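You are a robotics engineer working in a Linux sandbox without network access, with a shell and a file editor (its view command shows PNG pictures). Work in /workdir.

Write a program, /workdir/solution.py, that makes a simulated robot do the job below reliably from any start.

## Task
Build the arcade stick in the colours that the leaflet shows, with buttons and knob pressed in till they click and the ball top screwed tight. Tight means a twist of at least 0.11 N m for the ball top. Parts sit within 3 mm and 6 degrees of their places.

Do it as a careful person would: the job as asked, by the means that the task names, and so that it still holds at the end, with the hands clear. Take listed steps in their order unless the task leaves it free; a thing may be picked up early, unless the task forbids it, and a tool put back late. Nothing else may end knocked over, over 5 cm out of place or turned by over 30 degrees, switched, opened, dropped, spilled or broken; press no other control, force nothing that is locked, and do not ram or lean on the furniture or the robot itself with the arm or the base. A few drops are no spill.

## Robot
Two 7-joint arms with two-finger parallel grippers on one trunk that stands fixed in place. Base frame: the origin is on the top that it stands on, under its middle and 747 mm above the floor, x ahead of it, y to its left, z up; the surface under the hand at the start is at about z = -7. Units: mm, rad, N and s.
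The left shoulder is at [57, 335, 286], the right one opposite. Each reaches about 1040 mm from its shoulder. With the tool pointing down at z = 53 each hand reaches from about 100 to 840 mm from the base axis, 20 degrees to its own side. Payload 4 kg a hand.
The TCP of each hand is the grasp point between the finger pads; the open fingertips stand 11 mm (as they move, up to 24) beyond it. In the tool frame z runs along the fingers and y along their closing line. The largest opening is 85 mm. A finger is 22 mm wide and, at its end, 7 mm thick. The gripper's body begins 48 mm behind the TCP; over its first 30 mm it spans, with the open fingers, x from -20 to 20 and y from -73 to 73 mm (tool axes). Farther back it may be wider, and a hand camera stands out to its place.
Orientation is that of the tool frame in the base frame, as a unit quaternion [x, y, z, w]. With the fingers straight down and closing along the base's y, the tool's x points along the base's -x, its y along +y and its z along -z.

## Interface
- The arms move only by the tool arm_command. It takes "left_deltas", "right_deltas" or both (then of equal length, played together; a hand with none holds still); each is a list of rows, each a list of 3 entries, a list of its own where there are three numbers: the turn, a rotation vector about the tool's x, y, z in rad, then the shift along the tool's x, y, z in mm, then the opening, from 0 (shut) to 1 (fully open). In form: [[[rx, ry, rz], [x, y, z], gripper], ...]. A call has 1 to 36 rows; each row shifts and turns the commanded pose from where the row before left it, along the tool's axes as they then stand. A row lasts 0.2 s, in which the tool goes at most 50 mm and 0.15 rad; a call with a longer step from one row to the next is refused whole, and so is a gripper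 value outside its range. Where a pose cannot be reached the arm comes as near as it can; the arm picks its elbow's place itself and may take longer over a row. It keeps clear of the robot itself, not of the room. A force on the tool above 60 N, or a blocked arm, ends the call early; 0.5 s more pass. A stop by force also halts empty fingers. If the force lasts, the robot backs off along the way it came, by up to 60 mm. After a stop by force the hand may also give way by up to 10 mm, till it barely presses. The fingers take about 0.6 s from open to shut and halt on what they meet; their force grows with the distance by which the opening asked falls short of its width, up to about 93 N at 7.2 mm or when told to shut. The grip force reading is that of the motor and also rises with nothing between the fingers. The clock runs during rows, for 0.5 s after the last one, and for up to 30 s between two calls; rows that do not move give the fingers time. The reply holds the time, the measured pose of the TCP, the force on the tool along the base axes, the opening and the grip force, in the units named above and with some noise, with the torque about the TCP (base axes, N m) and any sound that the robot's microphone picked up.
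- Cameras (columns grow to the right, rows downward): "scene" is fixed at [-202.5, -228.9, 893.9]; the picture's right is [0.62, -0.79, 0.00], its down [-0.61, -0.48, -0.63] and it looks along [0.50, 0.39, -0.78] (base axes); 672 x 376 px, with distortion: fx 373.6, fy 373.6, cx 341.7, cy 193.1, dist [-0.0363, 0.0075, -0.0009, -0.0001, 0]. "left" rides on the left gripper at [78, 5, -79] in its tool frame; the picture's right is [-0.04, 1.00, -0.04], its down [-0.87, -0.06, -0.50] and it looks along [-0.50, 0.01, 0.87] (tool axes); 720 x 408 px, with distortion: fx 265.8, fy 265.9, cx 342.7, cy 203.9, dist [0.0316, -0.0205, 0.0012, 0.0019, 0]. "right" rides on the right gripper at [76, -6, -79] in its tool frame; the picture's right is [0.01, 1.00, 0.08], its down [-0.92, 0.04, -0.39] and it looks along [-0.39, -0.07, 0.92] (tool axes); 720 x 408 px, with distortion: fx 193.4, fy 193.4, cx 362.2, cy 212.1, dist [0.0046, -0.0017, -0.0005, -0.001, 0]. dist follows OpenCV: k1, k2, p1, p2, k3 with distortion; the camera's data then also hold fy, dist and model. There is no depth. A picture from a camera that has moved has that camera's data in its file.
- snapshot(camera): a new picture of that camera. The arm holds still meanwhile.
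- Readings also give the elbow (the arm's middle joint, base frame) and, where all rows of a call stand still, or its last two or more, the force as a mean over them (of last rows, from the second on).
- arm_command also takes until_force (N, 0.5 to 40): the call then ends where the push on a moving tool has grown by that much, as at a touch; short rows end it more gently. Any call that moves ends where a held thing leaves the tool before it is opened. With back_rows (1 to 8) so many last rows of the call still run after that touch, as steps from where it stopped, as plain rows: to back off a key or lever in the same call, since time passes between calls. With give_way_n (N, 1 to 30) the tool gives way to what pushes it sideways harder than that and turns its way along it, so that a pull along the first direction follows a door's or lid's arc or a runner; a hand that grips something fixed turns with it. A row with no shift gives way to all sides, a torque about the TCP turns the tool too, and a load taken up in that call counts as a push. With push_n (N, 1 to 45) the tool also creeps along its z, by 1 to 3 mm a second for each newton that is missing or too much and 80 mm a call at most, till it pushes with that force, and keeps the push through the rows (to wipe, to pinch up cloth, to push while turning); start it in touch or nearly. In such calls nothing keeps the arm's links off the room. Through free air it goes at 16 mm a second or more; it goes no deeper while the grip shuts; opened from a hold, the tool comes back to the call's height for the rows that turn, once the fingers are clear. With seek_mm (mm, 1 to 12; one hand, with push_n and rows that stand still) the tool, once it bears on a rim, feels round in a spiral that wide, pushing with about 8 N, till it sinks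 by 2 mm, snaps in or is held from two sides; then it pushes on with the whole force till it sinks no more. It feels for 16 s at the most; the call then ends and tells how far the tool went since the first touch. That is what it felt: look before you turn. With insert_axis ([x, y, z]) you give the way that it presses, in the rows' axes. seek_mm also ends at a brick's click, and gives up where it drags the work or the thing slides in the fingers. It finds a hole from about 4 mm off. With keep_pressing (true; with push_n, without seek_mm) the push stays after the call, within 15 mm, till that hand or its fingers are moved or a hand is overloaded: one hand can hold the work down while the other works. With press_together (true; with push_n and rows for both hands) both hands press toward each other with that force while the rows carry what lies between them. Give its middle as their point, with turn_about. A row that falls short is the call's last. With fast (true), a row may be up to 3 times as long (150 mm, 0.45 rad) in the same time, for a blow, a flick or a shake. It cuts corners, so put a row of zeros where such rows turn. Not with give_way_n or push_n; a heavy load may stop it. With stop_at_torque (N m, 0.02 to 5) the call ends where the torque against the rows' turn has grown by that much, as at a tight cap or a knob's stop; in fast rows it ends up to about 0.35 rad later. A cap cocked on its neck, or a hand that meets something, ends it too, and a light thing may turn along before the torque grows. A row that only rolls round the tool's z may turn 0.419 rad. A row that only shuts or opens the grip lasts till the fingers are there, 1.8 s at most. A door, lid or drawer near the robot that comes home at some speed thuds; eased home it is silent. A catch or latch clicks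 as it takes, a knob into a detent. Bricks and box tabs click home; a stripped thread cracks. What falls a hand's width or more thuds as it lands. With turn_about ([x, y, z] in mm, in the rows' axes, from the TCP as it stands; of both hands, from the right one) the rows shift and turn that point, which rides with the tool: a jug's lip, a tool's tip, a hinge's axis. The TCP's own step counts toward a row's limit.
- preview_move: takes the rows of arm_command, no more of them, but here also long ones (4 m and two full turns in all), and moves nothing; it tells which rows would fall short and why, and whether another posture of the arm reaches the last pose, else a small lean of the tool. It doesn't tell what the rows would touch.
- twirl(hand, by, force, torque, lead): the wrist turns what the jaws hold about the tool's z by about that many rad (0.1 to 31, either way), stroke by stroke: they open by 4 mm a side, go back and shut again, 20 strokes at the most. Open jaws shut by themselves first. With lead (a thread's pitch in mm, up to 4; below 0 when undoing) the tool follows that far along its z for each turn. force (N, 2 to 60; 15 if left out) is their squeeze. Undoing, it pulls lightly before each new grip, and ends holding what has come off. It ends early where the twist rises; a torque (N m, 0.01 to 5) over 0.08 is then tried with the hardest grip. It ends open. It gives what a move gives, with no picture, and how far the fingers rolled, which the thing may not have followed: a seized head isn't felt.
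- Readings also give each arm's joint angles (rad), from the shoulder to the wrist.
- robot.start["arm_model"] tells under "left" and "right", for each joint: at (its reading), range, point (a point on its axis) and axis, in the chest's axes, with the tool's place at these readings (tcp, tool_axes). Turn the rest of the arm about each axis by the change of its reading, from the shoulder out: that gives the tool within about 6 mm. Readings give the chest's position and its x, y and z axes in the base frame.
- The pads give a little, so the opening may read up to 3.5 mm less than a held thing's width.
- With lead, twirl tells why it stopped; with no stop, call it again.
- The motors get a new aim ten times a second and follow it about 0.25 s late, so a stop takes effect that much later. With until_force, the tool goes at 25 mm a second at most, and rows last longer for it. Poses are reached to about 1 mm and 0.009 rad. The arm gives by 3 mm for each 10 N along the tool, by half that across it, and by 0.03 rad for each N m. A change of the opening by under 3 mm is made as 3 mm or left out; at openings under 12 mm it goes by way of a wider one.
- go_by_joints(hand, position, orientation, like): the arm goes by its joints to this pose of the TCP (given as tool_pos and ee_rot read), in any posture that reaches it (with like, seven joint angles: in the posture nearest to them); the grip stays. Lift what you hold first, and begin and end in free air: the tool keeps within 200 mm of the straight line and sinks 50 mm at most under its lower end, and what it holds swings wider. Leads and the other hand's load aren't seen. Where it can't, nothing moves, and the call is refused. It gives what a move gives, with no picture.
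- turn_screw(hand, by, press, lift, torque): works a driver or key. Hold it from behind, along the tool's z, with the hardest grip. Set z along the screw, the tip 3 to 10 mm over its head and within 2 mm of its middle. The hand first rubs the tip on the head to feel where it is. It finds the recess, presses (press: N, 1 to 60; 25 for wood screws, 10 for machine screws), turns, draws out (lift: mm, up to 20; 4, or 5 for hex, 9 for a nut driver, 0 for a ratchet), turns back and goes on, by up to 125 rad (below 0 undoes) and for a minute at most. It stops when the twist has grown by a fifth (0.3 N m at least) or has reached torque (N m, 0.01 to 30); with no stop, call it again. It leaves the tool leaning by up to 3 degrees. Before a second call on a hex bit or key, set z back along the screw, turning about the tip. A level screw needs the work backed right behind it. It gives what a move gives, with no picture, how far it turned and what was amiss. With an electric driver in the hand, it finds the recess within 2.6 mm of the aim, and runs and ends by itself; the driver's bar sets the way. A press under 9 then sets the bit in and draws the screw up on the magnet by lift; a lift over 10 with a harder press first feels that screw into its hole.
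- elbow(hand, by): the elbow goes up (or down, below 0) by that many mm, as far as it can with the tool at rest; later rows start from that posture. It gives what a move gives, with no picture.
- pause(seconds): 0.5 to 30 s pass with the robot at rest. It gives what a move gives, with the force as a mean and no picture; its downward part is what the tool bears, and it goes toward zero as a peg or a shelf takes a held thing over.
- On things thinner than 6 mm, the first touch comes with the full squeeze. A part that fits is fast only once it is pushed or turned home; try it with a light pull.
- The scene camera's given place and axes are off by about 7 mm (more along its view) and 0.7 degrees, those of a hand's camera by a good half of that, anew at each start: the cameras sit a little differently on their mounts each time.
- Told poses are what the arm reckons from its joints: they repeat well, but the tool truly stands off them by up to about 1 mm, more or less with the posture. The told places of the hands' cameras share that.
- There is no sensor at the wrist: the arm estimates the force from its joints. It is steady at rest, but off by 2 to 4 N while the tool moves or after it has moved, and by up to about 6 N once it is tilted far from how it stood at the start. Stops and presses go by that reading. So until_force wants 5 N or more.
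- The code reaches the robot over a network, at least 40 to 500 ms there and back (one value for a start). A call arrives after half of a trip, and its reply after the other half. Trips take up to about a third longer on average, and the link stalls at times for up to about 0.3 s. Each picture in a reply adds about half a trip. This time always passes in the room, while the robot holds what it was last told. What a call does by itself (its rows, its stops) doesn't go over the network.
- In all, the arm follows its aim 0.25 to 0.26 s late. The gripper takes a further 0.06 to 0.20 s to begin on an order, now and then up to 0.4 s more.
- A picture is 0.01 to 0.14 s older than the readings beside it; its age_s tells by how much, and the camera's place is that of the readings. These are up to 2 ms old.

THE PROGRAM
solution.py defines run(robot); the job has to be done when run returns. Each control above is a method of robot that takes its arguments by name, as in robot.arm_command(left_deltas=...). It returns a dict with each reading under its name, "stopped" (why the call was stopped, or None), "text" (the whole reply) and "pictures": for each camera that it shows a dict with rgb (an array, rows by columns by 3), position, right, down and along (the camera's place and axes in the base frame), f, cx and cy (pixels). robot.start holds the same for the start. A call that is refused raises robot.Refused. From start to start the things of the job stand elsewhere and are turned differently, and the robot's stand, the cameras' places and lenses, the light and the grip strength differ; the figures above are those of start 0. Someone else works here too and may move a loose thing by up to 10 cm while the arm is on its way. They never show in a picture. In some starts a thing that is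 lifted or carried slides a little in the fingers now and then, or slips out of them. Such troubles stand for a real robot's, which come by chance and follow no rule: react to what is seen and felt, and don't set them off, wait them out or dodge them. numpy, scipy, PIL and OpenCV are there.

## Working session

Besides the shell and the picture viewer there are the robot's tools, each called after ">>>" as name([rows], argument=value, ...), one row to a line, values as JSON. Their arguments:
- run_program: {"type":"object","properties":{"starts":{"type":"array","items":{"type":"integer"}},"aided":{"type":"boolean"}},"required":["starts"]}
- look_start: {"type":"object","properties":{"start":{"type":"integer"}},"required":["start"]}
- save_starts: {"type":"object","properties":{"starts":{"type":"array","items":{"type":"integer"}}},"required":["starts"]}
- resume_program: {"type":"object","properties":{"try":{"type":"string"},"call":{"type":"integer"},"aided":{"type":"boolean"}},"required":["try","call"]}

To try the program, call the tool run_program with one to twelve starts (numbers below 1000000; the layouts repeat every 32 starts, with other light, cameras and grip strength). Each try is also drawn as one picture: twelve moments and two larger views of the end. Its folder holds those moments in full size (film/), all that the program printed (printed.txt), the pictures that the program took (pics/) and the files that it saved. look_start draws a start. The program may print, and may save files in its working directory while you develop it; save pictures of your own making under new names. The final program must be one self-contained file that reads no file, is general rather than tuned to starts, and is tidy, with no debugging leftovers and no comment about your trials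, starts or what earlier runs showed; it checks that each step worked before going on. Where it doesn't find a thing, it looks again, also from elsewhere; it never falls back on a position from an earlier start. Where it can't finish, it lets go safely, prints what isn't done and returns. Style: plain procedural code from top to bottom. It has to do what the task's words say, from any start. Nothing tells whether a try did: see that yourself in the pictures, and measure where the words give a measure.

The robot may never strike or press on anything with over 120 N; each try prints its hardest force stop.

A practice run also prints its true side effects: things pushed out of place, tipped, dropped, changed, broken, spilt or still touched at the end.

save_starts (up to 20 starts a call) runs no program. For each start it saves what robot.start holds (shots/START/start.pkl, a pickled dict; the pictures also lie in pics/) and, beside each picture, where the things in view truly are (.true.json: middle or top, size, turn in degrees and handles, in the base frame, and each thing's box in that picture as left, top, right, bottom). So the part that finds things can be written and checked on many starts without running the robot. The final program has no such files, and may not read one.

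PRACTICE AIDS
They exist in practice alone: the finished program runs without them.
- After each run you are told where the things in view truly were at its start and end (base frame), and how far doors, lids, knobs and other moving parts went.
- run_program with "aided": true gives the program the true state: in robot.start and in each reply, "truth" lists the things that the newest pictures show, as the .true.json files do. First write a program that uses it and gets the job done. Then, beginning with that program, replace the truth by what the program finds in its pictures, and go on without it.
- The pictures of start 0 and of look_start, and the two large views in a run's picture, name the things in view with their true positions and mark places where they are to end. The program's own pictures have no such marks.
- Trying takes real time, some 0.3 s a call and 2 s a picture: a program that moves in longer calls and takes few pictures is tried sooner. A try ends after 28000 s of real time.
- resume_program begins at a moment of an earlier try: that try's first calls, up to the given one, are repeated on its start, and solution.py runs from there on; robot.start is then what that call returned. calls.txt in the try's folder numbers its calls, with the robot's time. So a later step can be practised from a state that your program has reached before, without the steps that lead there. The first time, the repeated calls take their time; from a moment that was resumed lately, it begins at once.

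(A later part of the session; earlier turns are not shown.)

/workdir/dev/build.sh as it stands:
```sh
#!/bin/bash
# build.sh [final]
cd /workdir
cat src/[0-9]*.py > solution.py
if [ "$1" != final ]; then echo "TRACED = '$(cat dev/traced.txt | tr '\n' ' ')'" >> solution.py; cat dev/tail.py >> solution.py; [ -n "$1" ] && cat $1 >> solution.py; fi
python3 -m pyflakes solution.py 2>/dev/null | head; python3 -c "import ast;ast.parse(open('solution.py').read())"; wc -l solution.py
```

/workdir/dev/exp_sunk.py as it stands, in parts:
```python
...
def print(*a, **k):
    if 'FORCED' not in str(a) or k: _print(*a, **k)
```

>>> run_program(starts=[321,322,324,327,330,335,339,340,343,346,347,350])

```text
start 321: the program ran to its end; ended at 1610 s after 646 calls; force stops 0; side effects: none; picture: runs/028_start321/film.png
truly, at the start (base frame, mm): arcade stick case middle [332.0, -158.0, 44.0], turned 74.0 degrees; shaft sleeve middle [393.0, -453.0, 12.0], turned -115.0 degrees; dust washer middle [322.0, -429.0, 19.0], turned 90.0 degrees; large red button middle [385.0, 91.0, 12.0], turned -12.0 degrees; large yellow button middle [150.0, 185.0, 12.0], turned -144.0 degrees; large green button middle [532.0, 139.0, 12.0], turned -24.0 degrees; large blue button middle [447.0, 174.0, 12.0], turned 45.0 degrees; large blue button middle [35.0, -111.0, 12.0], turned 143.0 degrees; large green button middle [145.0, 110.0, 12.0], turned -174.0 degrees; large yellow button middle [160.0, -69.0, 12.0], turned 156.0 degrees; large red button middle [279.0, 52.0, 12.0], turned -59.0 degrees; small orange button middle [139.0, -502.0, 10.0], turned -84.0 degrees; small black button middle [104.0, -133.0, 10.0], turned 163.0 degrees; small black button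 middle [-44.0, -387.0, 10.0], turned 9.0 degrees; small black button middle [8.0, -221.0, 10.0], turned 82.0 degrees; small black button middle [233.0, -460.0, 10.0], turned 79.0 degrees
truly, at the end (base frame, mm): arcade stick case middle [332.0, -158.0, 44.0], turned 74.0 degrees; shaft sleeve middle [324.0, -255.0, 64.0], turned -87.0 degrees; dust washer middle [323.0, -256.0, 50.0], turned 135.0 degrees; large red button middle [329.0, -162.0, 43.0], turned 83.0 degrees; large yellow button middle [375.0, -95.0, 43.0], turned 133.0 degrees; large green button middle [336.0, -84.0, 43.0], turned -29.0 degrees; large blue button middle [353.0, -49.0, 43.0], turned -10.0 degrees; large blue button middle [368.0, -173.0, 43.0], turned 39.0 degrees; large green button middle [364.0, -132.0, 43.0], turned 177.0 degrees; large yellow button middle [326.0, -121.0, 43.0], turned 108.0 degrees; large red button middle [391.0, -60.0, 43.0], turned 41.0 degrees; small orange button middle [297.0, -27.0, 44.0], turned 51.0 degrees; small black button middle [257.0, -166.0, 44.0], turned -105.0 degrees; small black button middle [287.0, -61.0, 44.0], turned -80.0 degrees; small black button middle [277.0, -96.0, 44.0], turned -125.0 degrees; small black button middle [267.0, -131.0, 44.0], turned -146.0 degrees
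orange small button for hole 6: the fingers did not close on the part
The stick is built.

start 322: the program ran to its end; ended at 1549 s after 660 calls; force stops 0; side effects: none; picture: runs/028_start322/film.png
truly, at the start (base frame, mm): arcade stick case middle [218.0, -21.0, 44.0], turned -175.0 degrees; shaft sleeve middle [201.0, -237.0, 14.0], turned -64.0 degrees; dust washer middle [357.0, -349.0, 20.0], turned 101.0 degrees; large red button middle [201.0, -325.0, 13.0], turned 37.0 degrees; large yellow button middle [432.0, 265.0, 13.0], turned -93.0 degrees; large green button middle [430.0, 59.0, 13.0], turned -6.0 degrees; large blue button middle [420.0, -23.0, 13.0], turned -30.0 degrees; large blue button middle [362.0, -184.0, 13.0], turned -44.0 degrees; large green button middle [447.0, -130.0, 13.0], turned -11.0 degrees; large yellow button middle [228.0, 286.0, 13.0], turned 36.0 degrees; large red button middle [194.0, 127.0, 13.0], turned -63.0 degrees; small orange button middle [202.0, -377.0, 12.0], turned 146.0 degrees; small black button middle [283.0, -368.0, 12.0], turned 1.0 degrees; small black button middle [340.0, 150.0, 12.0], turned -30.0 degrees; small black button middle [534.0, 200.0, 12.0], turned -77.0 degrees; small black button middle [316.0, 307.0, 12.0], turned -85.0 degrees
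truly, at the end (base frame, mm): arcade stick case middle [220.0, -18.0, 44.0], turned -177.0 degrees; shaft sleeve middle [309.0, 5.0, 62.0], turned 156.0 degrees; dust washer middle [309.0, 5.0, 49.0], turned 20.0 degrees; large red button middle [224.0, -20.0, 42.0], turned -90.0 degrees; large yellow button middle [189.0, -36.0, 42.0], turned 115.0 degrees; large green button middle [152.0, -38.0, 42.0], turned 78.0 degrees; large blue button middle [116.0, -35.0, 42.0], turned 11.0 degrees; large blue button middle [221.0, 18.0, 42.0], turned -109.0 degrees; large green button middle [186.0, 2.0, 42.0], turned -27.0 degrees; large yellow button middle [150.0, 0.0, 42.0], turned 3.0 degrees; large red button middle [114.0, 4.0, 42.0], turned -52.0 degrees; small orange button middle [113.0, -92.0, 44.0], turned 106.0 degrees; small black button middle [182.0, -87.0, 44.0], turned 80.0 degrees; small black button middle [250.0, -83.0, 44.0], turned 55.0 degrees; small black button middle [148.0, -89.0, 44.0], turned 119.0 degrees; small black button middle [216.0, -85.0, 44.0], turned 122.0 degrees
orange small button for hole 1: the left arm stopped on its way: stopped (left hand): the held thing left the tool; the commanded pose is now the measured one
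black small button for hole 3: the fingers did not close on the part
The stick is built.

start 324: the program ran to its end; ended at 1866 s after 681 calls; force stops 0; side effects: none; picture: runs/028_start324/film.png
truly, at the start (base frame, mm): arcade stick case middle [327.0, -87.0, 46.0], turned -88.0 degrees; shaft sleeve middle [479.0, -149.0, 14.0], turned -71.0 degrees; dust washer middle [385.0, -343.0, 20.0], turned 98.0 degrees; large red button middle [111.0, 169.0, 13.0], turned -168.0 degrees; large yellow button middle [213.0, 155.0, 13.0], turned 34.0 degrees; large green button middle [246.0, 306.0, 13.0], turned 40.0 degrees; large blue button middle [175.0, 28.0, 13.0], turned 11.0 degrees; large blue button middle [305.0, 119.0, 13.0], turned 13.0 degrees; large green button middle [220.0, -309.0, 13.0], turned -68.0 degrees; large yellow button middle [387.0, 127.0, 13.0], turned -126.0 degrees; large red button middle [432.0, 150.0, 13.0], turned -148.0 degrees; small orange button middle [113.0, -48.0, 11.0], turned 55.0 degrees; small black button middle [527.0, -474.0, 11.0], turned -162.0 degrees; small black button middle [202.0, 103.0, 11.0], turned -119.0 degrees; small black button middle [144.0, -379.0, 11.0], turned 128.0 degrees; small black button middle [181.0, -232.0, 11.0], turned -167.0 degrees
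truly, at the end (base frame, mm): arcade stick case middle [323.0, -84.0, 46.0], turned -87.0 degrees; shaft sleeve middle [299.0, 9.0, 65.0], turned 31.0 degrees; dust washer middle [299.0, 10.0, 51.0], turned 92.0 degrees; large red button middle [299.0, -196.0, 44.0], turned -68.0 degrees; large yellow button middle [303.0, -158.0, 44.0], turned -45.0 degrees; large green button middle [301.0, -120.0, 44.0], turned -5.0 degrees; large blue button middle [339.0, -194.0, 44.0], turned 98.0 degrees; large blue button middle [284.0, -82.0, 44.0], turned 54.0 degrees; large green button middle [343.0, -156.0, 44.0], turned 34.0 degrees; large yellow button middle [341.0, -117.0, 44.0], turned -129.0 degrees; large red button middle [324.0, -80.0, 44.0], turned -94.0 degrees; small orange button middle [389.0, -16.0, 46.0], turned -24.0 degrees; small black button middle [395.0, -125.0, 46.0], turned 1.0 degrees; small black button middle [393.0, -89.0, 46.0], turned -157.0 degrees; small black button middle [397.0, -161.0, 46.0], turned -114.0 degrees; small black button middle [391.0, -53.0, 46.0], turned 98.0 degrees
black small button for hole 2: the part did not come up
black small button for hole 3: the part is not where it was
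black small button for hole 3: the fingers did not close on the part
The stick is built.

start 327: the program ran to its end; ended at 1083 s after 459 calls; force stops 0; side effects: none; picture: runs/028_start327/film.png
truly, at the start (base frame, mm): arcade stick case middle [377.0, -153.0, 38.0], turned -91.0 degrees; shaft sleeve middle [484.0, -335.0, 9.0], turned -87.0 degrees; dust washer middle [394.0, -417.0, 15.0], turned 115.0 degrees; large blue button middle [218.0, 108.0, 9.0], turned -73.0 degrees; large green button middle [347.0, 128.0, 9.0], turned -173.0 degrees; large red button middle [284.0, 21.0, 9.0], turned -130.0 degrees; large red button middle [428.0, 112.0, 9.0], turned 36.0 degrees; large green button middle [215.0, -54.0, 9.0], turned -178.0 degrees; large yellow button middle [275.0, 163.0, 9.0], turned 124.0 degrees; small orange button middle [539.0, -297.0, 7.0], turned -155.0 degrees; small black button middle [519.0, -408.0, 7.0], turned -54.0 degrees; small black button middle [574.0, -543.0, 7.0], turned 121.0 degrees; small black button middle [238.0, -228.0, 7.0], turned -41.0 degrees; small black button middle [255.0, -590.0, 7.0], turned 154.0 degrees; small orange button middle [147.0, -274.0, 7.0], turned -100.0 degrees; volume knob middle [296.0, 268.0, 4.0], turned 161.0 degrees
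truly, at the end (base frame, mm): arcade stick case middle [377.0, -152.0, 38.0], turned -91.0 degrees; shaft sleeve middle [362.0, -66.0, 56.0], turned -108.0 degrees; dust washer middle [362.0, -67.0, 44.0], turned 73.0 degrees; large yellow button middle [349.0, -253.0, 37.0], turned -106.0 degrees; large blue button middle [392.0, -184.0, 37.0], turned -178.0 degrees; large green button middle [392.0, -218.0, 37.0], turned -160.0 degrees; large red button middle [386.0, -253.0, 37.0], turned -116.0 degrees; large red button middle [343.0, -148.0, 37.0], turned -39.0 degrees; large green button middle [355.0, -183.0, 37.0], turned 152.0 degrees; large blue button middle [355.0, -218.0, 37.0], turned -103.0 degrees; large yellow button middle [379.0, -149.0, 37.0], turned 50.0 degrees; small orange button middle [440.0, -259.0, 38.0], turned 55.0 degrees; small black button middle [441.0, -193.0, 38.0], turned 79.0 degrees; small black button middle [440.0, -226.0, 38.0], turned 2.0 degrees; small black button middle [441.0, -128.0, 38.0], turned -116.0 degrees; small black button middle [441.0, -161.0, 38.0], turned 123.0 degrees
green large button for hole 12: the fingers did not close on the part
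The stick is built.

start 330: the program ran to its end; ended at 1175 s after 451 calls; force stops 0; side effects: none; picture: runs/028_start330/film.png
truly, at the start (base frame, mm): arcade stick case middle [278.0, -94.0, 37.0], turned 19.0 degrees; shaft sleeve middle [255.0, -260.0, 6.0], turned -124.0 degrees; dust washer middle [412.0, -313.0, 13.0], turned 97.0 degrees; large yellow button middle [204.0, 109.0, 6.0], turned -17.0 degrees; large blue button middle [296.0, 380.0, 6.0], turned 10.0 degrees; large green button middle [341.0, 275.0, 6.0], turned -142.0 degrees; large red button middle [333.0, 86.0, 6.0], turned -168.0 degrees; large red button middle [425.0, 288.0, 6.0], turned -138.0 degrees; large green button middle [360.0, 150.0, 6.0], turned -138.0 degrees; large blue button middle [118.0, 198.0, 6.0], turned -9.0 degrees; large yellow button middle [255.0, 274.0, 6.0], turned 125.0 degrees; small orange button middle [77.0, -180.0, 4.0], turned 131.0 degrees; small black button middle [496.0, -249.0, 4.0], turned -21.0 degrees; small black button middle [216.0, -329.0, 4.0], turned -142.0 degrees; small black button middle [488.0, -127.0, 4.0], turned -135.0 degrees; small black button middle [491.0, -195.0, 4.0], turned -5.0 degrees
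truly, at the end (base frame, mm): arcade stick case middle [278.0, -94.0, 37.0], turned 19.0 degrees; shaft sleeve middle [197.0, -141.0, 56.0], turned -27.0 degrees; dust washer middle [197.0, -140.0, 43.0], turned -179.0 degrees; large yellow button middle [273.0, -94.0, 36.0], turned 72.0 degrees; large blue button middle [351.0, -94.0, 36.0], turned 66.0 degrees; large green button middle [316.0, -106.0, 36.0], turned 169.0 degrees; large red button middle [375.0, -51.0, 36.0], turned -96.0 degrees; large red button middle [286.0, -130.0, 36.0], turned -96.0 degrees; large green button middle [338.0, -57.0, 36.0], turned 5.0 degrees; large blue button middle [304.0, -69.0, 36.0], turned 78.0 degrees; large yellow button middle [388.0, -88.0, 36.0], turned 165.0 degrees; small orange button middle [198.0, -50.0, 37.0], turned 68.0 degrees; small black button middle [329.0, -6.0, 37.0], turned -130.0 degrees; small black button middle [231.0, -39.0, 37.0], turned -102.0 degrees; small black button middle [264.0, -28.0, 37.0], turned 43.0 degrees; small black button middle [297.0, -17.0, 37.0], turned 19.0 degrees
The stick is built.

start 335: the program ran to its end; ended at 3834 s after 1187 calls; force stops 0; side effects: wj carafe was pushed out of place; picture: runs/028_start335/film.png
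truly, at the start (base frame, mm): arcade stick case middle [343.0, 366.0, 37.0], turned 87.0 degrees; shaft sleeve middle [163.0, 407.0, 6.0], turned 142.0 degrees; dust washer middle [286.0, 50.0, 13.0], turned 113.0 degrees; large red button middle [221.0, 753.0, 6.0], turned -8.0 degrees; large blue button middle [483.0, 656.0, 6.0], turned -114.0 degrees; large green button middle [338.0, 691.0, 6.0], turned -97.0 degrees; large yellow button middle [83.0, 648.0, 6.0], turned 35.0 degrees; large yellow button middle [143.0, 570.0, 6.0], turned 155.0 degrees; large green button middle [529.0, 530.0, 6.0], turned 95.0 degrees; large blue button middle [352.0, 9.0, 6.0], turned 36.0 degrees; large red button middle [207.0, 191.0, 6.0], turned 170.0 degrees; small orange button middle [416.0, 78.0, 4.0], turned -44.0 degrees; small black button middle [142.0, 22.0, 4.0], turned -74.0 degrees; small black button middle [507.0, 755.0, 4.0], turned 76.0 degrees; small black button middle [401.0, 600.0, 4.0], turned -145.0 degrees; small black button middle [111.0, 403.0, 4.0], turned -59.0 degrees
truly, at the end (base frame, mm): arcade stick case middle [343.0, 366.0, 37.0], turned 87.0 degrees; shaft sleeve middle [163.0, 407.0, 6.0], turned 142.0 degrees; dust washer middle [286.0, 50.0, 13.0], turned 113.0 degrees; large red button middle [221.0, 753.0, 6.0], turned -8.0 degrees; large blue button middle [483.0, 656.0, 6.0], turned -114.0 degrees; large green button middle [338.0, 691.0, 6.0], turned -97.0 degrees; large yellow button middle [83.0, 648.0, 6.0], turned 35.0 degrees; large yellow button middle [143.0, 570.0, 6.0], turned 155.0 degrees; large green button middle [529.0, 530.0, 6.0], turned 95.0 degrees; large blue button middle [352.0, 9.0, 6.0], turned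 36.0 degrees; large red button middle [207.0, 191.0, 6.0], turned 170.0 degrees; small orange button middle [273.0, 308.0, 37.0], turned -27.0 degrees; small black button middle [274.0, 343.0, 37.0], turned -131.0 degrees; small black button middle [278.0, 412.0, 39.0], turned -78.0 degrees; small black button middle [276.0, 378.0, 37.0], turned -114.0 degrees; small black button middle [80.0, 139.0, 4.0], turned -57.0 degrees
black small button for hole 2: the fingers did not close on the part
black small button for hole 4: the part did not click
black small button for hole 4: the part did not click
black small button for hole 4: the part did not click
black small button for hole 4: the part did not click
black small button for hole 4: the part did not click
black small button for hole 4: the fingers did not close on the part
black small button for hole 4: the fingers did not close on the part
black small button for hole 4: the part did not go into its seat
black small button for hole 4: the part did not go into its seat
black small button for hole 4: the part did not go into its seat
black small button for hole 4: the part did not go into its seat
black small button for hole 4: the part did not go into its seat
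black small button for hole 4: the part did not go into its seat
black small button for hole 4: the part did not go into its seat
black small button for hole 4: the part did not go into its seat
black small button for hole 4: the part did not go into its seat
black small button for hole 4: the part did not go into its seat
black small button for hole 4: the part did not go into its seat
Stopped: the black small button for hole 4 could not be fitted
Not done: black small button for hole 4, black small button for hole 5, orange small button for hole 6, grey knob, red large button for hole 7, blue large button for hole 8, green large button for hole 9, yellow large button for hole 10, yellow large button for hole 11, green large button for hole 12, blue large button for hole 13, red large button for hole 14, black sleeve, black washer, pink ball

start 339: the program ran to its end; ended at 2410 s after 796 calls; force stops 0; side effects: none; picture: runs/028_start339/film.png
truly, at the start (base frame, mm): arcade stick case middle [244.0, 96.0, 34.0], turned -85.0 degrees; shaft sleeve middle [103.0, -221.0, 5.0], turned -102.0 degrees; dust washer middle [338.0, -147.0, 11.0], turned 105.0 degrees; large red button middle [204.0, 361.0, 4.0], turned 148.0 degrees; large blue button middle [72.0, 183.0, 4.0], turned -69.0 degrees; large green button middle [250.0, 468.0, 4.0], turned 167.0 degrees; large yellow button middle [344.0, 290.0, 4.0], turned 88.0 degrees; large yellow button middle [292.0, 569.0, 4.0], turned 42.0 degrees; large green button middle [3.0, 188.0, 4.0], turned 79.0 degrees; large blue button middle [468.0, 463.0, 4.0], turned 107.0 degrees; small orange button middle [444.0, -261.0, 3.0], turned -113.0 degrees; small black button middle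 [263.0, -191.0, 3.0], turned 138.0 degrees; small black button middle [176.0, -91.0, 3.0], turned 132.0 degrees; small black button middle [168.0, -215.0, 3.0], turned -110.0 degrees; small black button middle [342.0, -292.0, 3.0], turned 64.0 degrees; small orange button middle [456.0, -130.0, 3.0], turned -81.0 degrees
truly, at the end (base frame, mm): arcade stick case middle [244.0, 96.0, 34.0], turned -85.0 degrees; shaft sleeve middle [220.0, 181.0, 52.0], turned 147.0 degrees; dust washer middle [220.0, 181.0, 39.0], turned -5.0 degrees; large red button middle [246.0, 100.0, 33.0], turned 124.0 degrees; large blue button middle [262.0, 66.0, 33.0], turned 170.0 degrees; large green button middle [225.0, 63.0, 33.0], turned 24.0 degrees; large yellow button middle [262.0, -4.0, 33.0], turned 111.0 degrees; large yellow button middle [209.0, 97.0, 33.0], turned -8.0 degrees; large green button middle [265.0, 32.0, 33.0], turned -58.0 degrees; large blue button middle [228.0, 28.0, 33.0], turned -23.0 degrees; large red button middle [226.0, -7.0, 33.0], turned 101.0 degrees; small orange button middle [317.0, -4.0, 34.0], turned 91.0 degrees; small black button middle [308.0, 94.0, 34.0], turned 133.0 degrees; small black button middle [306.0, 127.0, 34.0], turned 143.0 degrees; small black button middle [314.0, 28.0, 34.0], turned -28.0 degrees; small black button middle [311.0, 61.0, 34.0], turned 44.0 degrees
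orange small button for hole 6: the fingers did not close on the part
orange small button for hole 6: the fingers did not close on the part
orange small button for hole 6: the fingers did not close on the part
orange small button for hole 6: the fingers did not close on the part
The stick is built.

start 340: the program ran to its end; ended at 1170 s after 446 calls; force stops 0; side effects: none; picture: runs/028_start340/film.png
truly, at the start (base frame, mm): arcade stick case middle [274.0, -92.0, 42.0], turned -90.0 degrees; shaft sleeve middle [413.0, -104.0, 13.0], turned 40.0 degrees; dust washer middle [288.0, -331.0, 19.0], turned 92.0 degrees; large red button middle [148.0, 120.0, 12.0], turned -2.0 degrees; large yellow button middle [507.0, 233.0, 12.0], turned 141.0 degrees; large green button middle [214.0, 252.0, 12.0], turned 80.0 degrees; large blue button middle [318.0, 107.0, 12.0], turned -149.0 degrees; large blue button middle [338.0, 201.0, 12.0], turned -132.0 degrees; large green button middle [452.0, -5.0, 12.0], turned 18.0 degrees; large yellow button middle [233.0, 160.0, 12.0], turned -148.0 degrees; large red button middle [267.0, 323.0, 12.0], turned -154.0 degrees; small orange button middle [431.0, -158.0, 11.0], turned 96.0 degrees; small black button middle [433.0, -235.0, 11.0], turned 147.0 degrees; small black button middle [396.0, -456.0, 11.0], turned 11.0 degrees; small black button middle [99.0, -408.0, 11.0], turned 111.0 degrees; small black button middle [178.0, -481.0, 11.0], turned -33.0 degrees
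truly, at the end (base frame, mm): arcade stick case middle [270.0, -93.0, 42.0], turned -91.0 degrees; shaft sleeve middle [255.0, -6.0, 60.0], turned -27.0 degrees; dust washer middle [255.0, -6.0, 47.0], turned 94.0 degrees; large red button middle [241.0, -193.0, 41.0], turned -45.0 degrees; large yellow button middle [248.0, -159.0, 41.0], turned -143.0 degrees; large green button middle [284.0, -159.0, 41.0], turned 125.0 degrees; large blue button middle [278.0, -194.0, 41.0], turned -128.0 degrees; large blue button middle [236.0, -89.0, 41.0], turned -131.0 degrees; large green button middle [248.0, -124.0, 41.0], turned 79.0 degrees; large yellow button middle [285.0, -124.0, 41.0], turned 120.0 degrees; large red button middle [272.0, -89.0, 41.0], turned 84.0 degrees; small orange button middle [336.0, -35.0, 42.0], turned 37.0 degrees; small black button middle [335.0, -68.0, 42.0], turned 120.0 degrees; small black button middle [335.0, -101.0, 42.0], turned -55.0 degrees; small black button middle [333.0, -168.0, 42.0], turned 128.0 degrees; small black button middle [334.0, -135.0, 42.0], turned 86.0 degrees
The stick is built.

start 343: the program ran to its end; ended at 1114 s after 442 calls; force stops 0; side effects: none; picture: runs/028_start343/film.png
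truly, at the start (base frame, mm): arcade stick case middle [364.0, 13.0, 40.0], turned -92.0 degrees; shaft sleeve middle [121.0, -38.0, 9.0], turned -67.0 degrees; dust washer middle [335.0, -286.0, 15.0], turned -92.0 degrees; large red button middle [69.0, 64.0, 8.0], turned -102.0 degrees; large yellow button middle [231.0, 319.0, 8.0], turned 105.0 degrees; large green button middle [116.0, -239.0, 8.0], turned 45.0 degrees; large blue button middle [137.0, 37.0, 8.0], turned -83.0 degrees; large blue button middle [515.0, -387.0, 8.0], turned 57.0 degrees; large green button middle [475.0, 345.0, 8.0], turned 73.0 degrees; large yellow button middle [461.0, 233.0, 8.0], turned -12.0 degrees; large red button middle [369.0, 233.0, 8.0], turned 26.0 degrees; small orange button middle [117.0, -175.0, 7.0], turned -74.0 degrees; small black button middle [349.0, 335.0, 7.0], turned -19.0 degrees; small black button middle [192.0, -208.0, 7.0], turned -39.0 degrees; small black button middle [359.0, 446.0, 7.0], turned -123.0 degrees; small black button middle [255.0, -302.0, 7.0], turned -87.0 degrees
truly, at the end (base frame, mm): arcade stick case middle [364.0, 14.0, 40.0], turned -92.0 degrees; shaft sleeve middle [350.0, 106.0, 59.0], turned -124.0 degrees; dust washer middle [350.0, 106.0, 45.0], turned -177.0 degrees; large red button middle [331.0, -92.0, 38.0], turned -55.0 degrees; large yellow button middle [379.0, -20.0, 38.0], turned 9.0 degrees; large green button middle [340.0, -19.0, 38.0], turned -12.0 degrees; large blue button middle [370.0, -94.0, 38.0], turned -7.0 degrees; large blue button middle [327.0, 19.0, 38.0], turned 106.0 degrees; large green button middle [378.0, -57.0, 38.0], turned 105.0 degrees; large yellow button middle [339.0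, -56.0, 38.0], turned -63.0 degrees; large red button middle [366.0, 17.0, 38.0], turned -32.0 degrees; small orange button middle [434.0, 73.0, 40.0], turned 152.0 degrees; small black button middle [429.0, -67.0, 40.0], turned 57.0 degrees; small black button middle [433.0, 38.0, 40.0], turned -68.0 degrees; small black button middle [431.0, -32.0, 40.0], turned 105.0 degrees; small black button middle [432.0, 3.0, 40.0], turned -116.0 degrees
The stick is built.

start 346: the program ran to its end; ended at 1050 s after 424 calls; force stops 0; side effects: none; picture: runs/028_start346/film.png
truly, at the start (base frame, mm): arcade stick case middle [309.0, 157.0, 41.0], turned -83.0 degrees; shaft sleeve middle [400.0, -40.0, 12.0], turned 137.0 degrees; dust washer middle [471.0, -28.0, 18.0], turned 101.0 degrees; large red button middle [152.0, 293.0, 12.0], turned 7.0 degrees; large yellow button middle [450.0, 207.0, 12.0], turned -83.0 degrees; large green button middle [202.0, 449.0, 12.0], turned 112.0 degrees; large blue button middle [109.0, 230.0, 12.0], turned -45.0 degrees; large blue button middle [252.0, 577.0, 12.0], turned 157.0 degrees; large green button middle [166.0, 64.0, 12.0], turned 65.0 degrees; large yellow button middle [425.0, 393.0, 12.0], turned -150.0 degrees; large red button middle [33.0, 486.0, 12.0], turned 57.0 degrees; small orange button middle [135.0, -212.0, 10.0], turned -87.0 degrees; small black button middle [286.0, -106.0, 10.0], turned -94.0 degrees; small black button middle [167.0, -150.0, 10.0], turned -165.0 degrees; small black button middle [495.0, -190.0, 10.0], turned -67.0 degrees; small black button middle [471.0, 146.0, 10.0], turned -24.0 degrees
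truly, at the end (base frame, mm): arcade stick case middle [309.0, 157.0, 41.0], turned -83.0 degrees; shaft sleeve middle [281.0, 242.0, 59.0], turned 71.0 degrees; dust washer middle [281.0, 241.0, 47.0], turned -25.0 degrees; large red button middle [294.0, 53.0, 40.0], turned 54.0 degrees; large yellow button middle [295.0, 89.0, 40.0], turned 135.0 degrees; large green button middle [291.0, 124.0, 40.0], turned 60.0 degrees; large blue button middle [274.0, 157.0, 40.0], turned -5.0 degrees; large blue button middle [331.0, 58.0, 40.0], turned 177.0 degrees; large green button middle [332.0, 93.0, 40.0], turned -137.0 degrees; large yellow button middle [328.0, 128.0, 40.0], turned -139.0 degrees; large red button middle [310.0, 161.0, 40.0], turned 64.0 degrees; small orange button middle [386.0, 59.0, 42.0], turned -31.0 degrees; small black button middle [369.0, 191.0, 42.0], turned -86.0 degrees; small black button middle [374.0, 158.0, 42.0], turned -170.0 degrees; small black button middle [378.0, 125.0, 42.0], turned -102.0 degrees; small black button middle [382.0, 92.0, 42.0], turned -136.0 degrees
The stick is built.

start 347: the program ran to its end; ended at 1195 s after 494 calls; force stops 0; side effects: none; picture: runs/028_start347/film.png
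truly, at the start (base frame, mm): arcade stick case middle [265.0, -146.0, 40.0], turned -89.0 degrees; shaft sleeve middle [405.0, -240.0, 10.0], turned -95.0 degrees; dust washer middle [353.0, -409.0, 16.0], turned 83.0 degrees; large red button middle [142.0, 90.0, 9.0], turned -36.0 degrees; large blue button middle [94.0, 229.0, 9.0], turned -112.0 degrees; large green button middle [317.0, 36.0, 9.0], turned 40.0 degrees; large yellow button middle [226.0, 212.0, 9.0], turned -78.0 degrees; large yellow button middle [120.0, 0.0, 9.0], turned 98.0 degrees; large green button middle [403.0, -144.0, 9.0], turned 158.0 degrees; large blue button middle [393.0, 39.0, 9.0], turned 168.0 degrees; large red button middle [259.0, 51.0, 9.0], turned 90.0 degrees; small orange button middle [408.0, -288.0, 8.0], turned -174.0 degrees; small black button middle [21.0, -254.0, 8.0], turned 132.0 degrees; small black button middle [49.0, -432.0, 8.0], turned 66.0 degrees; small black button middle [527.0, -423.0, 8.0], turned -37.0 degrees; small orange button middle [271.0, -351.0, 8.0], turned -90.0 degrees
truly, at the end (base frame, mm): arcade stick case middle [264.0, -141.0, 40.0], turned -89.0 degrees; shaft sleeve middle [246.0, -54.0, 58.0], turned -112.0 degrees; dust washer middle [246.0, -54.0, 45.0], turned 83.0 degrees; large red button middle [238.0, -244.0, 38.0], turned -163.0 degrees; large blue button middle [243.0, -209.0, 38.0], turned -8.0 degrees; large green button middle [243.0, -173.0, 38.0], turned -12.0 degrees; large yellow button middle [229.0, -138.0, 38.0], turned 167.0 degrees; large yellow button middle [275.0, -243.0, 38.0], turned 176.0 degrees; large green button middle [280.0, -208.0, 38.0], turned -79.0 degrees; large blue button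 middle [280.0, -173.0, 38.0], turned 152.0 degrees; large red button middle [266.0, -137.0, 38.0], turned 119.0 degrees; small orange button middle [331.0, -248.0, 40.0], turned -12.0 degrees; small black button middle [329.0, -148.0, 40.0], turned -65.0 degrees; small black button middle [330.0, -215.0, 40.0], turned 166.0 degrees; small black button middle [329.0, -114.0, 40.0], turned -75.0 degrees; small black button middle [330.0, -181.0, 40.0], turned 172.0 degrees
The stick is built.

start 350: the program ran to its end; ended at 1125 s after 479 calls; force stops 0; side effects: none; picture: runs/028_start350/film.png
truly, at the start (base frame, mm): arcade stick case middle [295.0, -190.0, 39.0], turned -92.0 degrees; shaft sleeve middle [438.0, -361.0, 7.0], turned -113.0 degrees; dust washer middle [323.0, -474.0, 13.0], turned 85.0 degrees; large blue button middle [119.0, 49.0, 6.0], turned 46.0 degrees; large green button middle [529.0, 69.0, 6.0], turned 52.0 degrees; large yellow button middle [357.0, 3.0, 6.0], turned -92.0 degrees; large yellow button middle [430.0, -12.0, 6.0], turned 172.0 degrees; large green button middle [249.0, 222.0, 6.0], turned 0.0 degrees; large blue button middle [122.0, 172.0, 6.0], turned -132.0 degrees; large red button middle [396.0, 79.0, 6.0], turned -107.0 degrees; small orange button middle [258.0, -451.0, 4.0], turned -13.0 degrees; small black button middle [144.0, -228.0, 4.0], turned 137.0 degrees; small black button middle [113.0, -575.0, 4.0], turned 147.0 degrees; small black button middle [386.0, -451.0, 4.0], turned 77.0 degrees; small black button middle [169.0, -412.0, 4.0], turned -78.0 degrees; small orange button middle [487.0, -580.0, 4.0], turned -129.0 degrees
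truly, at the end (base frame, mm): arcade stick case middle [295.0, -192.0, 39.0], turned -93.0 degrees; shaft sleeve middle [281.0, -97.0, 58.0], turned -124.0 degrees; dust washer middle [281.0, -97.0, 44.0], turned 42.0 degrees; large red button middle [260.0, -301.0, 37.0], turned 53.0 degrees; large blue button middle [310.0, -227.0, 37.0], turned -43.0 degrees; large green button middle [308.0, -265.0, 37.0], turned 25.0 degrees; large yellow button middle [257.0, -187.0, 37.0], turned -27.0 degrees; large yellow button middle [300.0, -303.0, 37.0], turned -175.0 degrees; large green button middle [269.0, -225.0, 37.0], turned -55.0 degrees; large blue button middle [268.0, -264.0, 37.0], turned 55.0 degrees; large red button middle [297.0, -188.0, 37.0], turned 177.0 degrees; small orange button middle [368.0, -132.0, 39.0], turned -57.0 degrees; small black button middle [363.0, -240.0, 39.0], turned 19.0 degrees; small black button middle [364.0, -204.0, 39.0], turned -117.0 degrees; small black button middle [366.0, -168.0, 39.0], turned 19.0 degrees; small black button middle [361.0, -276.0, 39.0], turned -82.0 degrees
black small button for hole 5: the fingers did not close on the part
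The stick is built.
```

```bash
cd /workdir && ls runs/028_start335 runs/028_start335/film; ls runs/028_start335/pics | wc -l; head -3 runs/028_start335/calls.txt | cut -c1-400; sed -n 95,130p runs/028_start335/calls.txt | cut -c1-220
```

```text
runs/028_start335:
calls.txt
film
film.png
pics
printed.txt
solution.py

runs/028_start335/film:
00_0s.png
01_98s.png
02_173s.png
03_371s.png
04_574s.png
05_998s.png
06_1232s.png
07_1714s.png
08_2114s.png
09_2920s.png
10_3412s.png
11_3834s.png
642
1 8.2 s go_by_joints
2 12.7 s go_by_joints
3 16.0 s go_by_joints
95 270.0 s arm_command
96 271.1 s arm_command
97 272.3 s arm_command
98 273.4 s arm_command
99 274.6 s arm_command
100 275.7 s arm_command
101 276.9 s arm_command
102 278.0 s arm_command
103 279.2 s arm_command
104 280.3 s arm_command
105 281.5 s arm_command
106 282.6 s arm_command
107 284.2 s arm_command
108 285.6 s arm_command
109 291.1 s go_by_joints
110 291.6 s snapshot
111 293.2 s arm_command
112 295.3 s arm_command
113 296.7 s arm_command
114 298.3 s arm_command
115 300.7 s arm_command
116 302.6 s arm_command
117 308.0 s go_by_joints
118 308.6 s snapshot
119 322.8 s go_by_joints
120 323.2 s snapshot
121 326.0 s go_by_joints
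122 326.4 s snapshot
123 347.1 s go_by_joints
124 347.6 s snapshot
125 351.9 s go_by_joints
126 352.4 s snapshot
127 358.7 s go_by_joints
128 359.1 s snapshot
129 362.3 s go_by_joints
130 364.4 s go_by_joints
```

View /workdir/runs/028_start335/film.png

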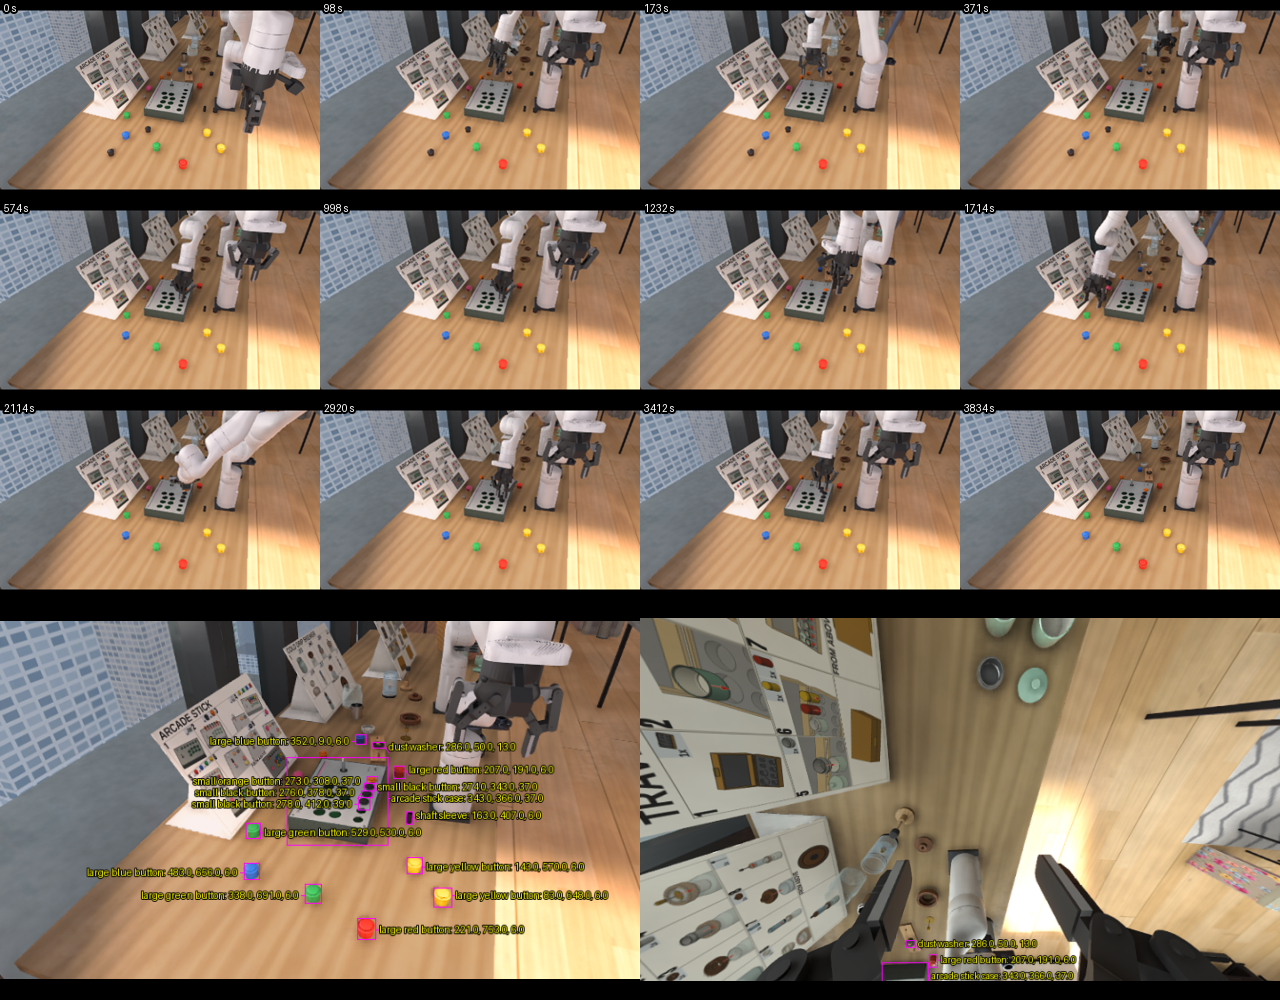

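```bash
cd /workdir && python3 - <<'E'
import re
L=[l.split() for l in open('runs/028_start335/calls.txt')]
s='';
for l in L[:520]:
    s+={'arm_command':'a','go_by_joints':'g','snapshot':'S'}.get(l[3],'?')
for i in range(0,520,65): print(i+1,L[i][1],s[i:i+65])
E
ls runs/028_start335/pics | grep png | sort -n | sed -n 30,90p | tr '\n' ' '; cat dev/tail.py; cat dev/resume.sh
```

```text
1 8.2 gggggSgSgSgSgSgSgSgSgggSgSgSgSgSgSgSgSgSaaaagggggSgSggSggSgSgSgSa
66 188.5 aaagSgggggSaaaagSaaaagSaaaaaaaaaaaaaaaaaaaagSaaaaaagSgSgSgSgSgSgg
131 364.9 SgSaaaagSaaaaagSaaaaaaaaaaaaaaaaaaagggggSaaaagSaaaagggggSaaaaaaag
196 507.8 ggggSaaaagSaaaagggggSaaaaaaaaaaagSgSgSggggSggSggSggSgggggSaaaaaaa
261 686.3 aaaagSgSgSgggggSggSggSggSgggggSaaaaaaaaaaagSgSgSgggggSggSggSggSgg
326 876.2 gggSaaaaaaaaaaagSgSgSgggggSggSggSggSgggggSaaaaaaaaaaagSgSgSggggSg
391 1052.7 SggSggSggSggSggSggSggSgSgSgSgSggSggSggSggSggSggSggSgSgSgSgSgSgSgS
456 1236.3 gSgggSgSgSgSggSgSgSgSgggSgSgSgSgSgSgSgSgSggSggSggSggSggSggSggSgSa
107_right.png 113_right.png 138_right.png 147_right.png 149_right.png 152_right.png 155_right.png 157_right.png 159_right.png 162_right.png 165_right.png 171_right.png 179_right.png 206_left.png 212_left.png 224_right.png 238_left.png 244_left.png 255_right.png 269_right.png 271_right.png 273_right.png 279_left.png 282_left.png 285_left.png 289_left.png 295_right.png 309_right.png 311_right.png 313_right.png 320_left.png 323_left.png 326_left.png 329_left.png 336_right.png 349_right.png 351_right.png 354_right.png 360_left.png 363_left.png 367_left.png 370_left.png 376_right.png 390_right.png 392_right.png 394_right.png 400_left.png 404_left.png 407_left.png 410_left.png 416_right.png 430_right.png 432_right.png 434_right.png 439_left.png 442_left.png 445_left.png 448_left.png 451_left.png 454_left.png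 457_left.png 
# ======== dev only ========
_run = run
import time as _time, resource as _res; _T0 = _time.time()
def _fmt(x, d=0):
    if isinstance(x, dict):
        if 'robot' in x: return 'job'
        if 'profile' in x: return '<%s %s %s %.2f%s>' % (x['colour'], x['shape'], _fmt(x['foot']), x.get('match', 0), '' if x['axis'][2] > .9999 else ' tilt %d az %d' % (np.degrees(np.arccos(np.clip(x['axis'][2], -1, 1))), np.degrees(np.arctan2(x['axis'][1], x['axis'][0]))))
        if 'slopes' in x: return 'view%s' % x.get('n', '')
        return '{' + ' '.join(f'{k}={_fmt(v, d+1)}' for k, v in x.items() if k not in ('axes', 'offset', 'joints', 'spot')) + '}'
    if isinstance(x, np.ndarray):
        return np.array2string(x, precision=2, suppress_small=True, max_line_width=999).replace('  ', ' ') if x.size <= 8 else 'arr'
    if isinstance(x, (list, tuple)):
        return '[' + ', '.join(_fmt(v, d+1) for v in x) + ']' if len(x) <= 4 or all(isinstance(v, str) for v in x) else f'list{len(x)}' + (_fmt(x[:3]) if isinstance(x[0], dict) and 'profile' in x[0] else '')
    if isinstance(x, float): return f'{x:.2f}'
    return str(x)
class _Rec:
    def __init__(s, robot):
        s.r = robot; s.start = robot.start; s.Refused = robot.Refused; s.calls = [('start', {}, robot.start)]
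    def __getattr__(s, name):
        def call(**k):
            if _time.time() - _T0 > globals().get('LIMIT', 3000): raise TimeoutError('dev time limit')
            try: r = getattr(s.r, name)(**k)
            except s.Refused as e:
                print('   !refused', name, e, file=_LOG); raise
            s.calls.append((name, k, {a: b for a, b in r.items() if a not in ('pictures', 'text', 'truth')}))
            if name != 'snapshot':
                h = k.get('hand') or ('left' if 'left_deltas' in k else 'right')
                o = {a: b for a, b in k.items() if a not in ('hand', 'position', 'like', 'orientation') and 'deltas' not in a}
                if h + '_tool_pos' in r:
                    print('  ' * _DEPTH[0] + f'#{len(s.calls)-1}', name[:5], h[0], _fmt(o) if o else '', r[h + '_tool_pos'], 'F', r[h + '_force'], 'w', r[h + '_width'], 'T', r[h + '_wrist_torque'][2], 't', r['t'], r.get('heard') or '', (r['stopped'] or '').replace('the force on the tool changed by as much as was asked', 'TOUCH').split('; the commanded')[0], file=_LOG, flush=True)
            else: print('  ' * _DEPTH[0] + f'#{len(s.calls)-1} snap', k['camera'], file=_LOG)
            return r
        return call
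_DEPTH = [0]; _STATES = []; _POSES = []; _REC = []
def _trace(name):
    f = globals()[name]
    def g(*a, **k):
        import copy
        print('  ' * _DEPTH[0] + '>', name, ' '.join(_fmt(x) for x in a if _fmt(x) != 'job'), file=_LOG)
        _DEPTH[0] += 1
        try: r = f(*a, **k)
        except Exception as e:
            print('  ' * _DEPTH[0] + '!!', name, repr(e), file=_LOG); raise
        finally:
            _DEPTH[0] -= 1
            if a and isinstance(a[0], dict) and 'robot' in a[0] and name != 'follow_case':
                _STATES.append((name, len(a[0]['robot'].calls), copy.deepcopy({k: v for k, v in a[0].items() if k not in ('robot', 'views', 'readings', 'trail')})))
        if name == 'fit_pose': _POSES.append((_REC[0].calls.__len__(), len(a[0]), a[1], a[2], r)); print('  ' * _DEPTH[0] + 'JUDGED %.2f' % judged(a[0], r)['match'], file=_LOG)
        if r is not None: print('  ' * _DEPTH[0] + '<', name, _fmt(r), file=_LOG)
        return r
    globals()[name] = g
for _n in TRACED.split():
    if _n in globals(): _trace(_n)
def run(robot):
    global _LOG
    import traceback, pickle, time
    _LOG = open('log.txt', 'w'); rec = _Rec(robot); t = time.time(); _REC.append(rec)
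    try: _run(rec)
    except Exception:
        traceback.print_exc(file=_LOG); print('CRASH', traceback.format_exc()[-300:])
    print('real', time.time() - t, 'cpu', time.process_time(), 'MB', _res.getrusage(0).ru_maxrss // 1024, file=_LOG); _LOG.close()
    pickle.dump(_POSES, open('poses.pkl', 'wb'))
    pickle.dump((rec.calls, _STATES), open('rec.pkl', 'wb'))
#!/bin/bash
# resume.sh RUN CALL EXPFILE : builds a solution that takes up the recorded job at that call and runs exp(job)
cd /workdir
python3 - "$@" > /tmp/resume_tail.py <<'P'
import sys,pickle,base64
run,n=sys.argv[1],int(sys.argv[2])
calls,states=pickle.load(open(f'runs/{run}/rec.pkl','rb'))
job=[s for s in states if s[1]<=n+1][-1][2]
print(f'''
import pickle, base64
def _run(robot):
    job = pickle.loads(base64.b64decode({base64.b64encode(pickle.dumps(job))!r}))
    r = robot.pause(seconds=0.5)
    job.update(robot=robot, readings=r, views=[], trail={{h: [] for h in HANDS}})
    exp(job)
''');print(open(sys.argv[3]).read())
P
dev/build.sh /tmp/resume_tail.py
```

```bash
cd /workdir && python3 - <<'E'
import cv2,numpy as np
P='runs/028_start335/pics/'
ims=[cv2.imread(P+n+'.png') for n in '244_left 255_right 279_left 282_left 285_left 289_left'.split()]
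cv2.imwrite('dev/a.png',np.vstack([np.hstack(ims[i:i+2]) for i in (0,2,4)]))
E
cat > dev/exp_335.py <<'E'
_ph = press_home; _NF = [0]
def press_home(job, step):
    try: return _ph(job, step)
    except Setback:
        _NF[0] += 1
        if _NF[0] >= 1: raise TimeoutError('enough')
        raise
_read_steps = read_steps
def read_steps(job): return _read_steps(job)[:6]
E
dev/build.sh dev/exp_335.py
```

```text
1893 solution.py
```

View /workdir/dev/a.png

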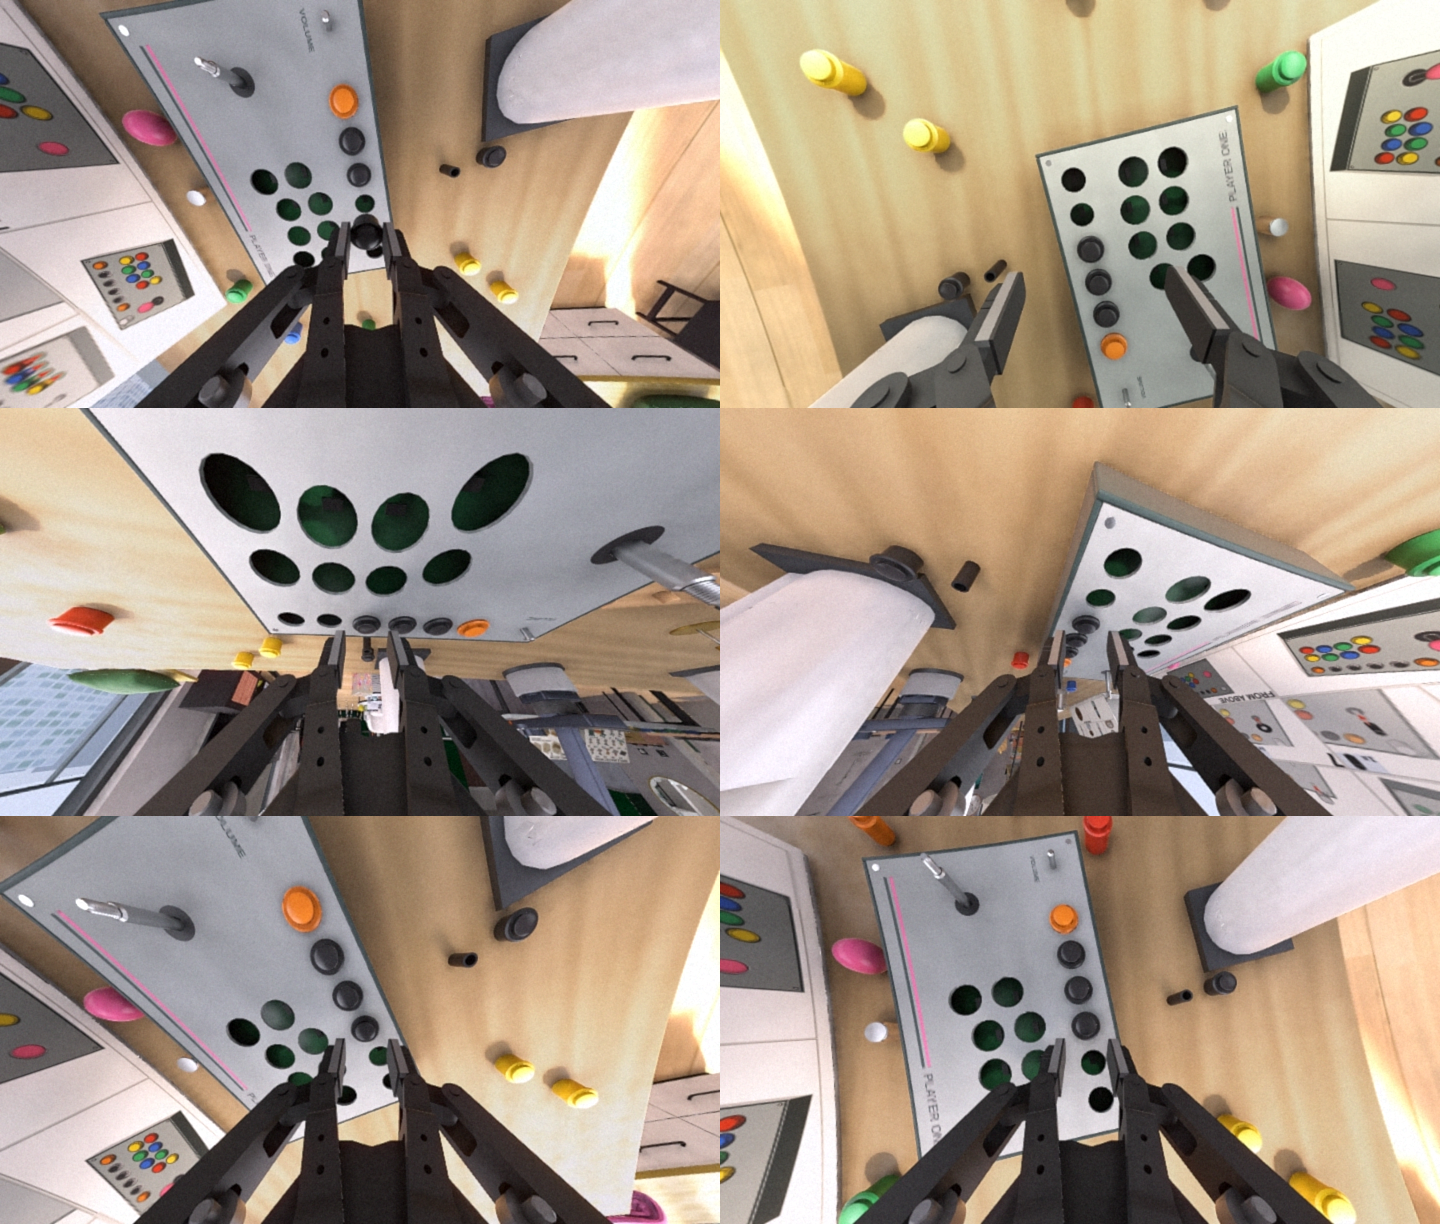

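>>> run_program(starts=[335])

```text
start 335: the program ran to its end; ended at 434 s after 173 calls; force stops 0; side effects: none; picture: runs/029_start335/film.png
truly, at the start (base frame, mm): arcade stick case middle [343.0, 366.0, 37.0], turned 87.0 degrees; shaft sleeve middle [163.0, 407.0, 6.0], turned 142.0 degrees; dust washer middle [286.0, 50.0, 13.0], turned 113.0 degrees; large red button middle [221.0, 753.0, 6.0], turned -8.0 degrees; large blue button middle [483.0, 656.0, 6.0], turned -114.0 degrees; large green button middle [338.0, 691.0, 6.0], turned -97.0 degrees; large yellow button middle [83.0, 648.0, 6.0], turned 35.0 degrees; large yellow button middle [143.0, 570.0, 6.0], turned 155.0 degrees; large green button middle [529.0, 530.0, 6.0], turned 95.0 degrees; large blue button middle [352.0, 9.0, 6.0], turned 36.0 degrees; large red button middle [207.0, 191.0, 6.0], turned 170.0 degrees; small orange button middle [416.0, 78.0, 4.0], turned -44.0 degrees; small black button middle [142.0, 22.0, 4.0], turned -74.0 degrees; small black button middle [507.0, 755.0, 4.0], turned 76.0 degrees; small black button middle [401.0, 600.0, 4.0], turned -145.0 degrees; small black button middle [111.0, 403.0, 4.0], turned -59.0 degrees
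truly, at the end (base frame, mm): arcade stick case middle [297.0, 422.0, 37.0], turned 86.0 degrees; shaft sleeve middle [163.0, 407.0, 6.0], turned 142.0 degrees; large red button middle [221.0, 753.0, 6.0], turned -8.0 degrees; large blue button middle [483.0, 656.0, 6.0], turned -114.0 degrees; large green button middle [338.0, 691.0, 6.0], turned -97.0 degrees; large yellow button middle [83.0, 648.0, 6.0], turned 35.0 degrees; large yellow button middle [143.0, 570.0, 6.0], turned 155.0 degrees; large green button middle [529.0, 530.0, 6.0], turned 95.0 degrees; large red button middle [207.0, 191.0, 6.0], turned 170.0 degrees; small orange button middle [225.0, 365.0, 37.0], turned -43.0 degrees; small black button middle [227.0, 400.0, 37.0], turned -144.0 degrees; small black button middle [507.0, 755.0, 4.0], turned 76.0 degrees; small black button middle [230.0, 434.0, 39.0], turned -125.0 degrees; small black button middle [111.0, 403.0, 4.0], turned -59.0 degrees; small orange button middle [449.0, 137.0, 4.0], turned -145.0 degrees; volume knob middle [494.0, 362.0, 1.0], turned -91.0 degrees
CRASH n do_step
    return finish(job, step)
  File "solution.py", line 1763, in finish
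    press_home(job, step)
    ~~~~~~~~~~^^^^^^^^^^^
  File "solution.py", line 1890, in press_home
    if _NF[0] >= 1: raise TimeoutError('enough')
                    ^^^^^^^^^^^^^^^^^^^^^^^^^^^^
TimeoutError: enough
```

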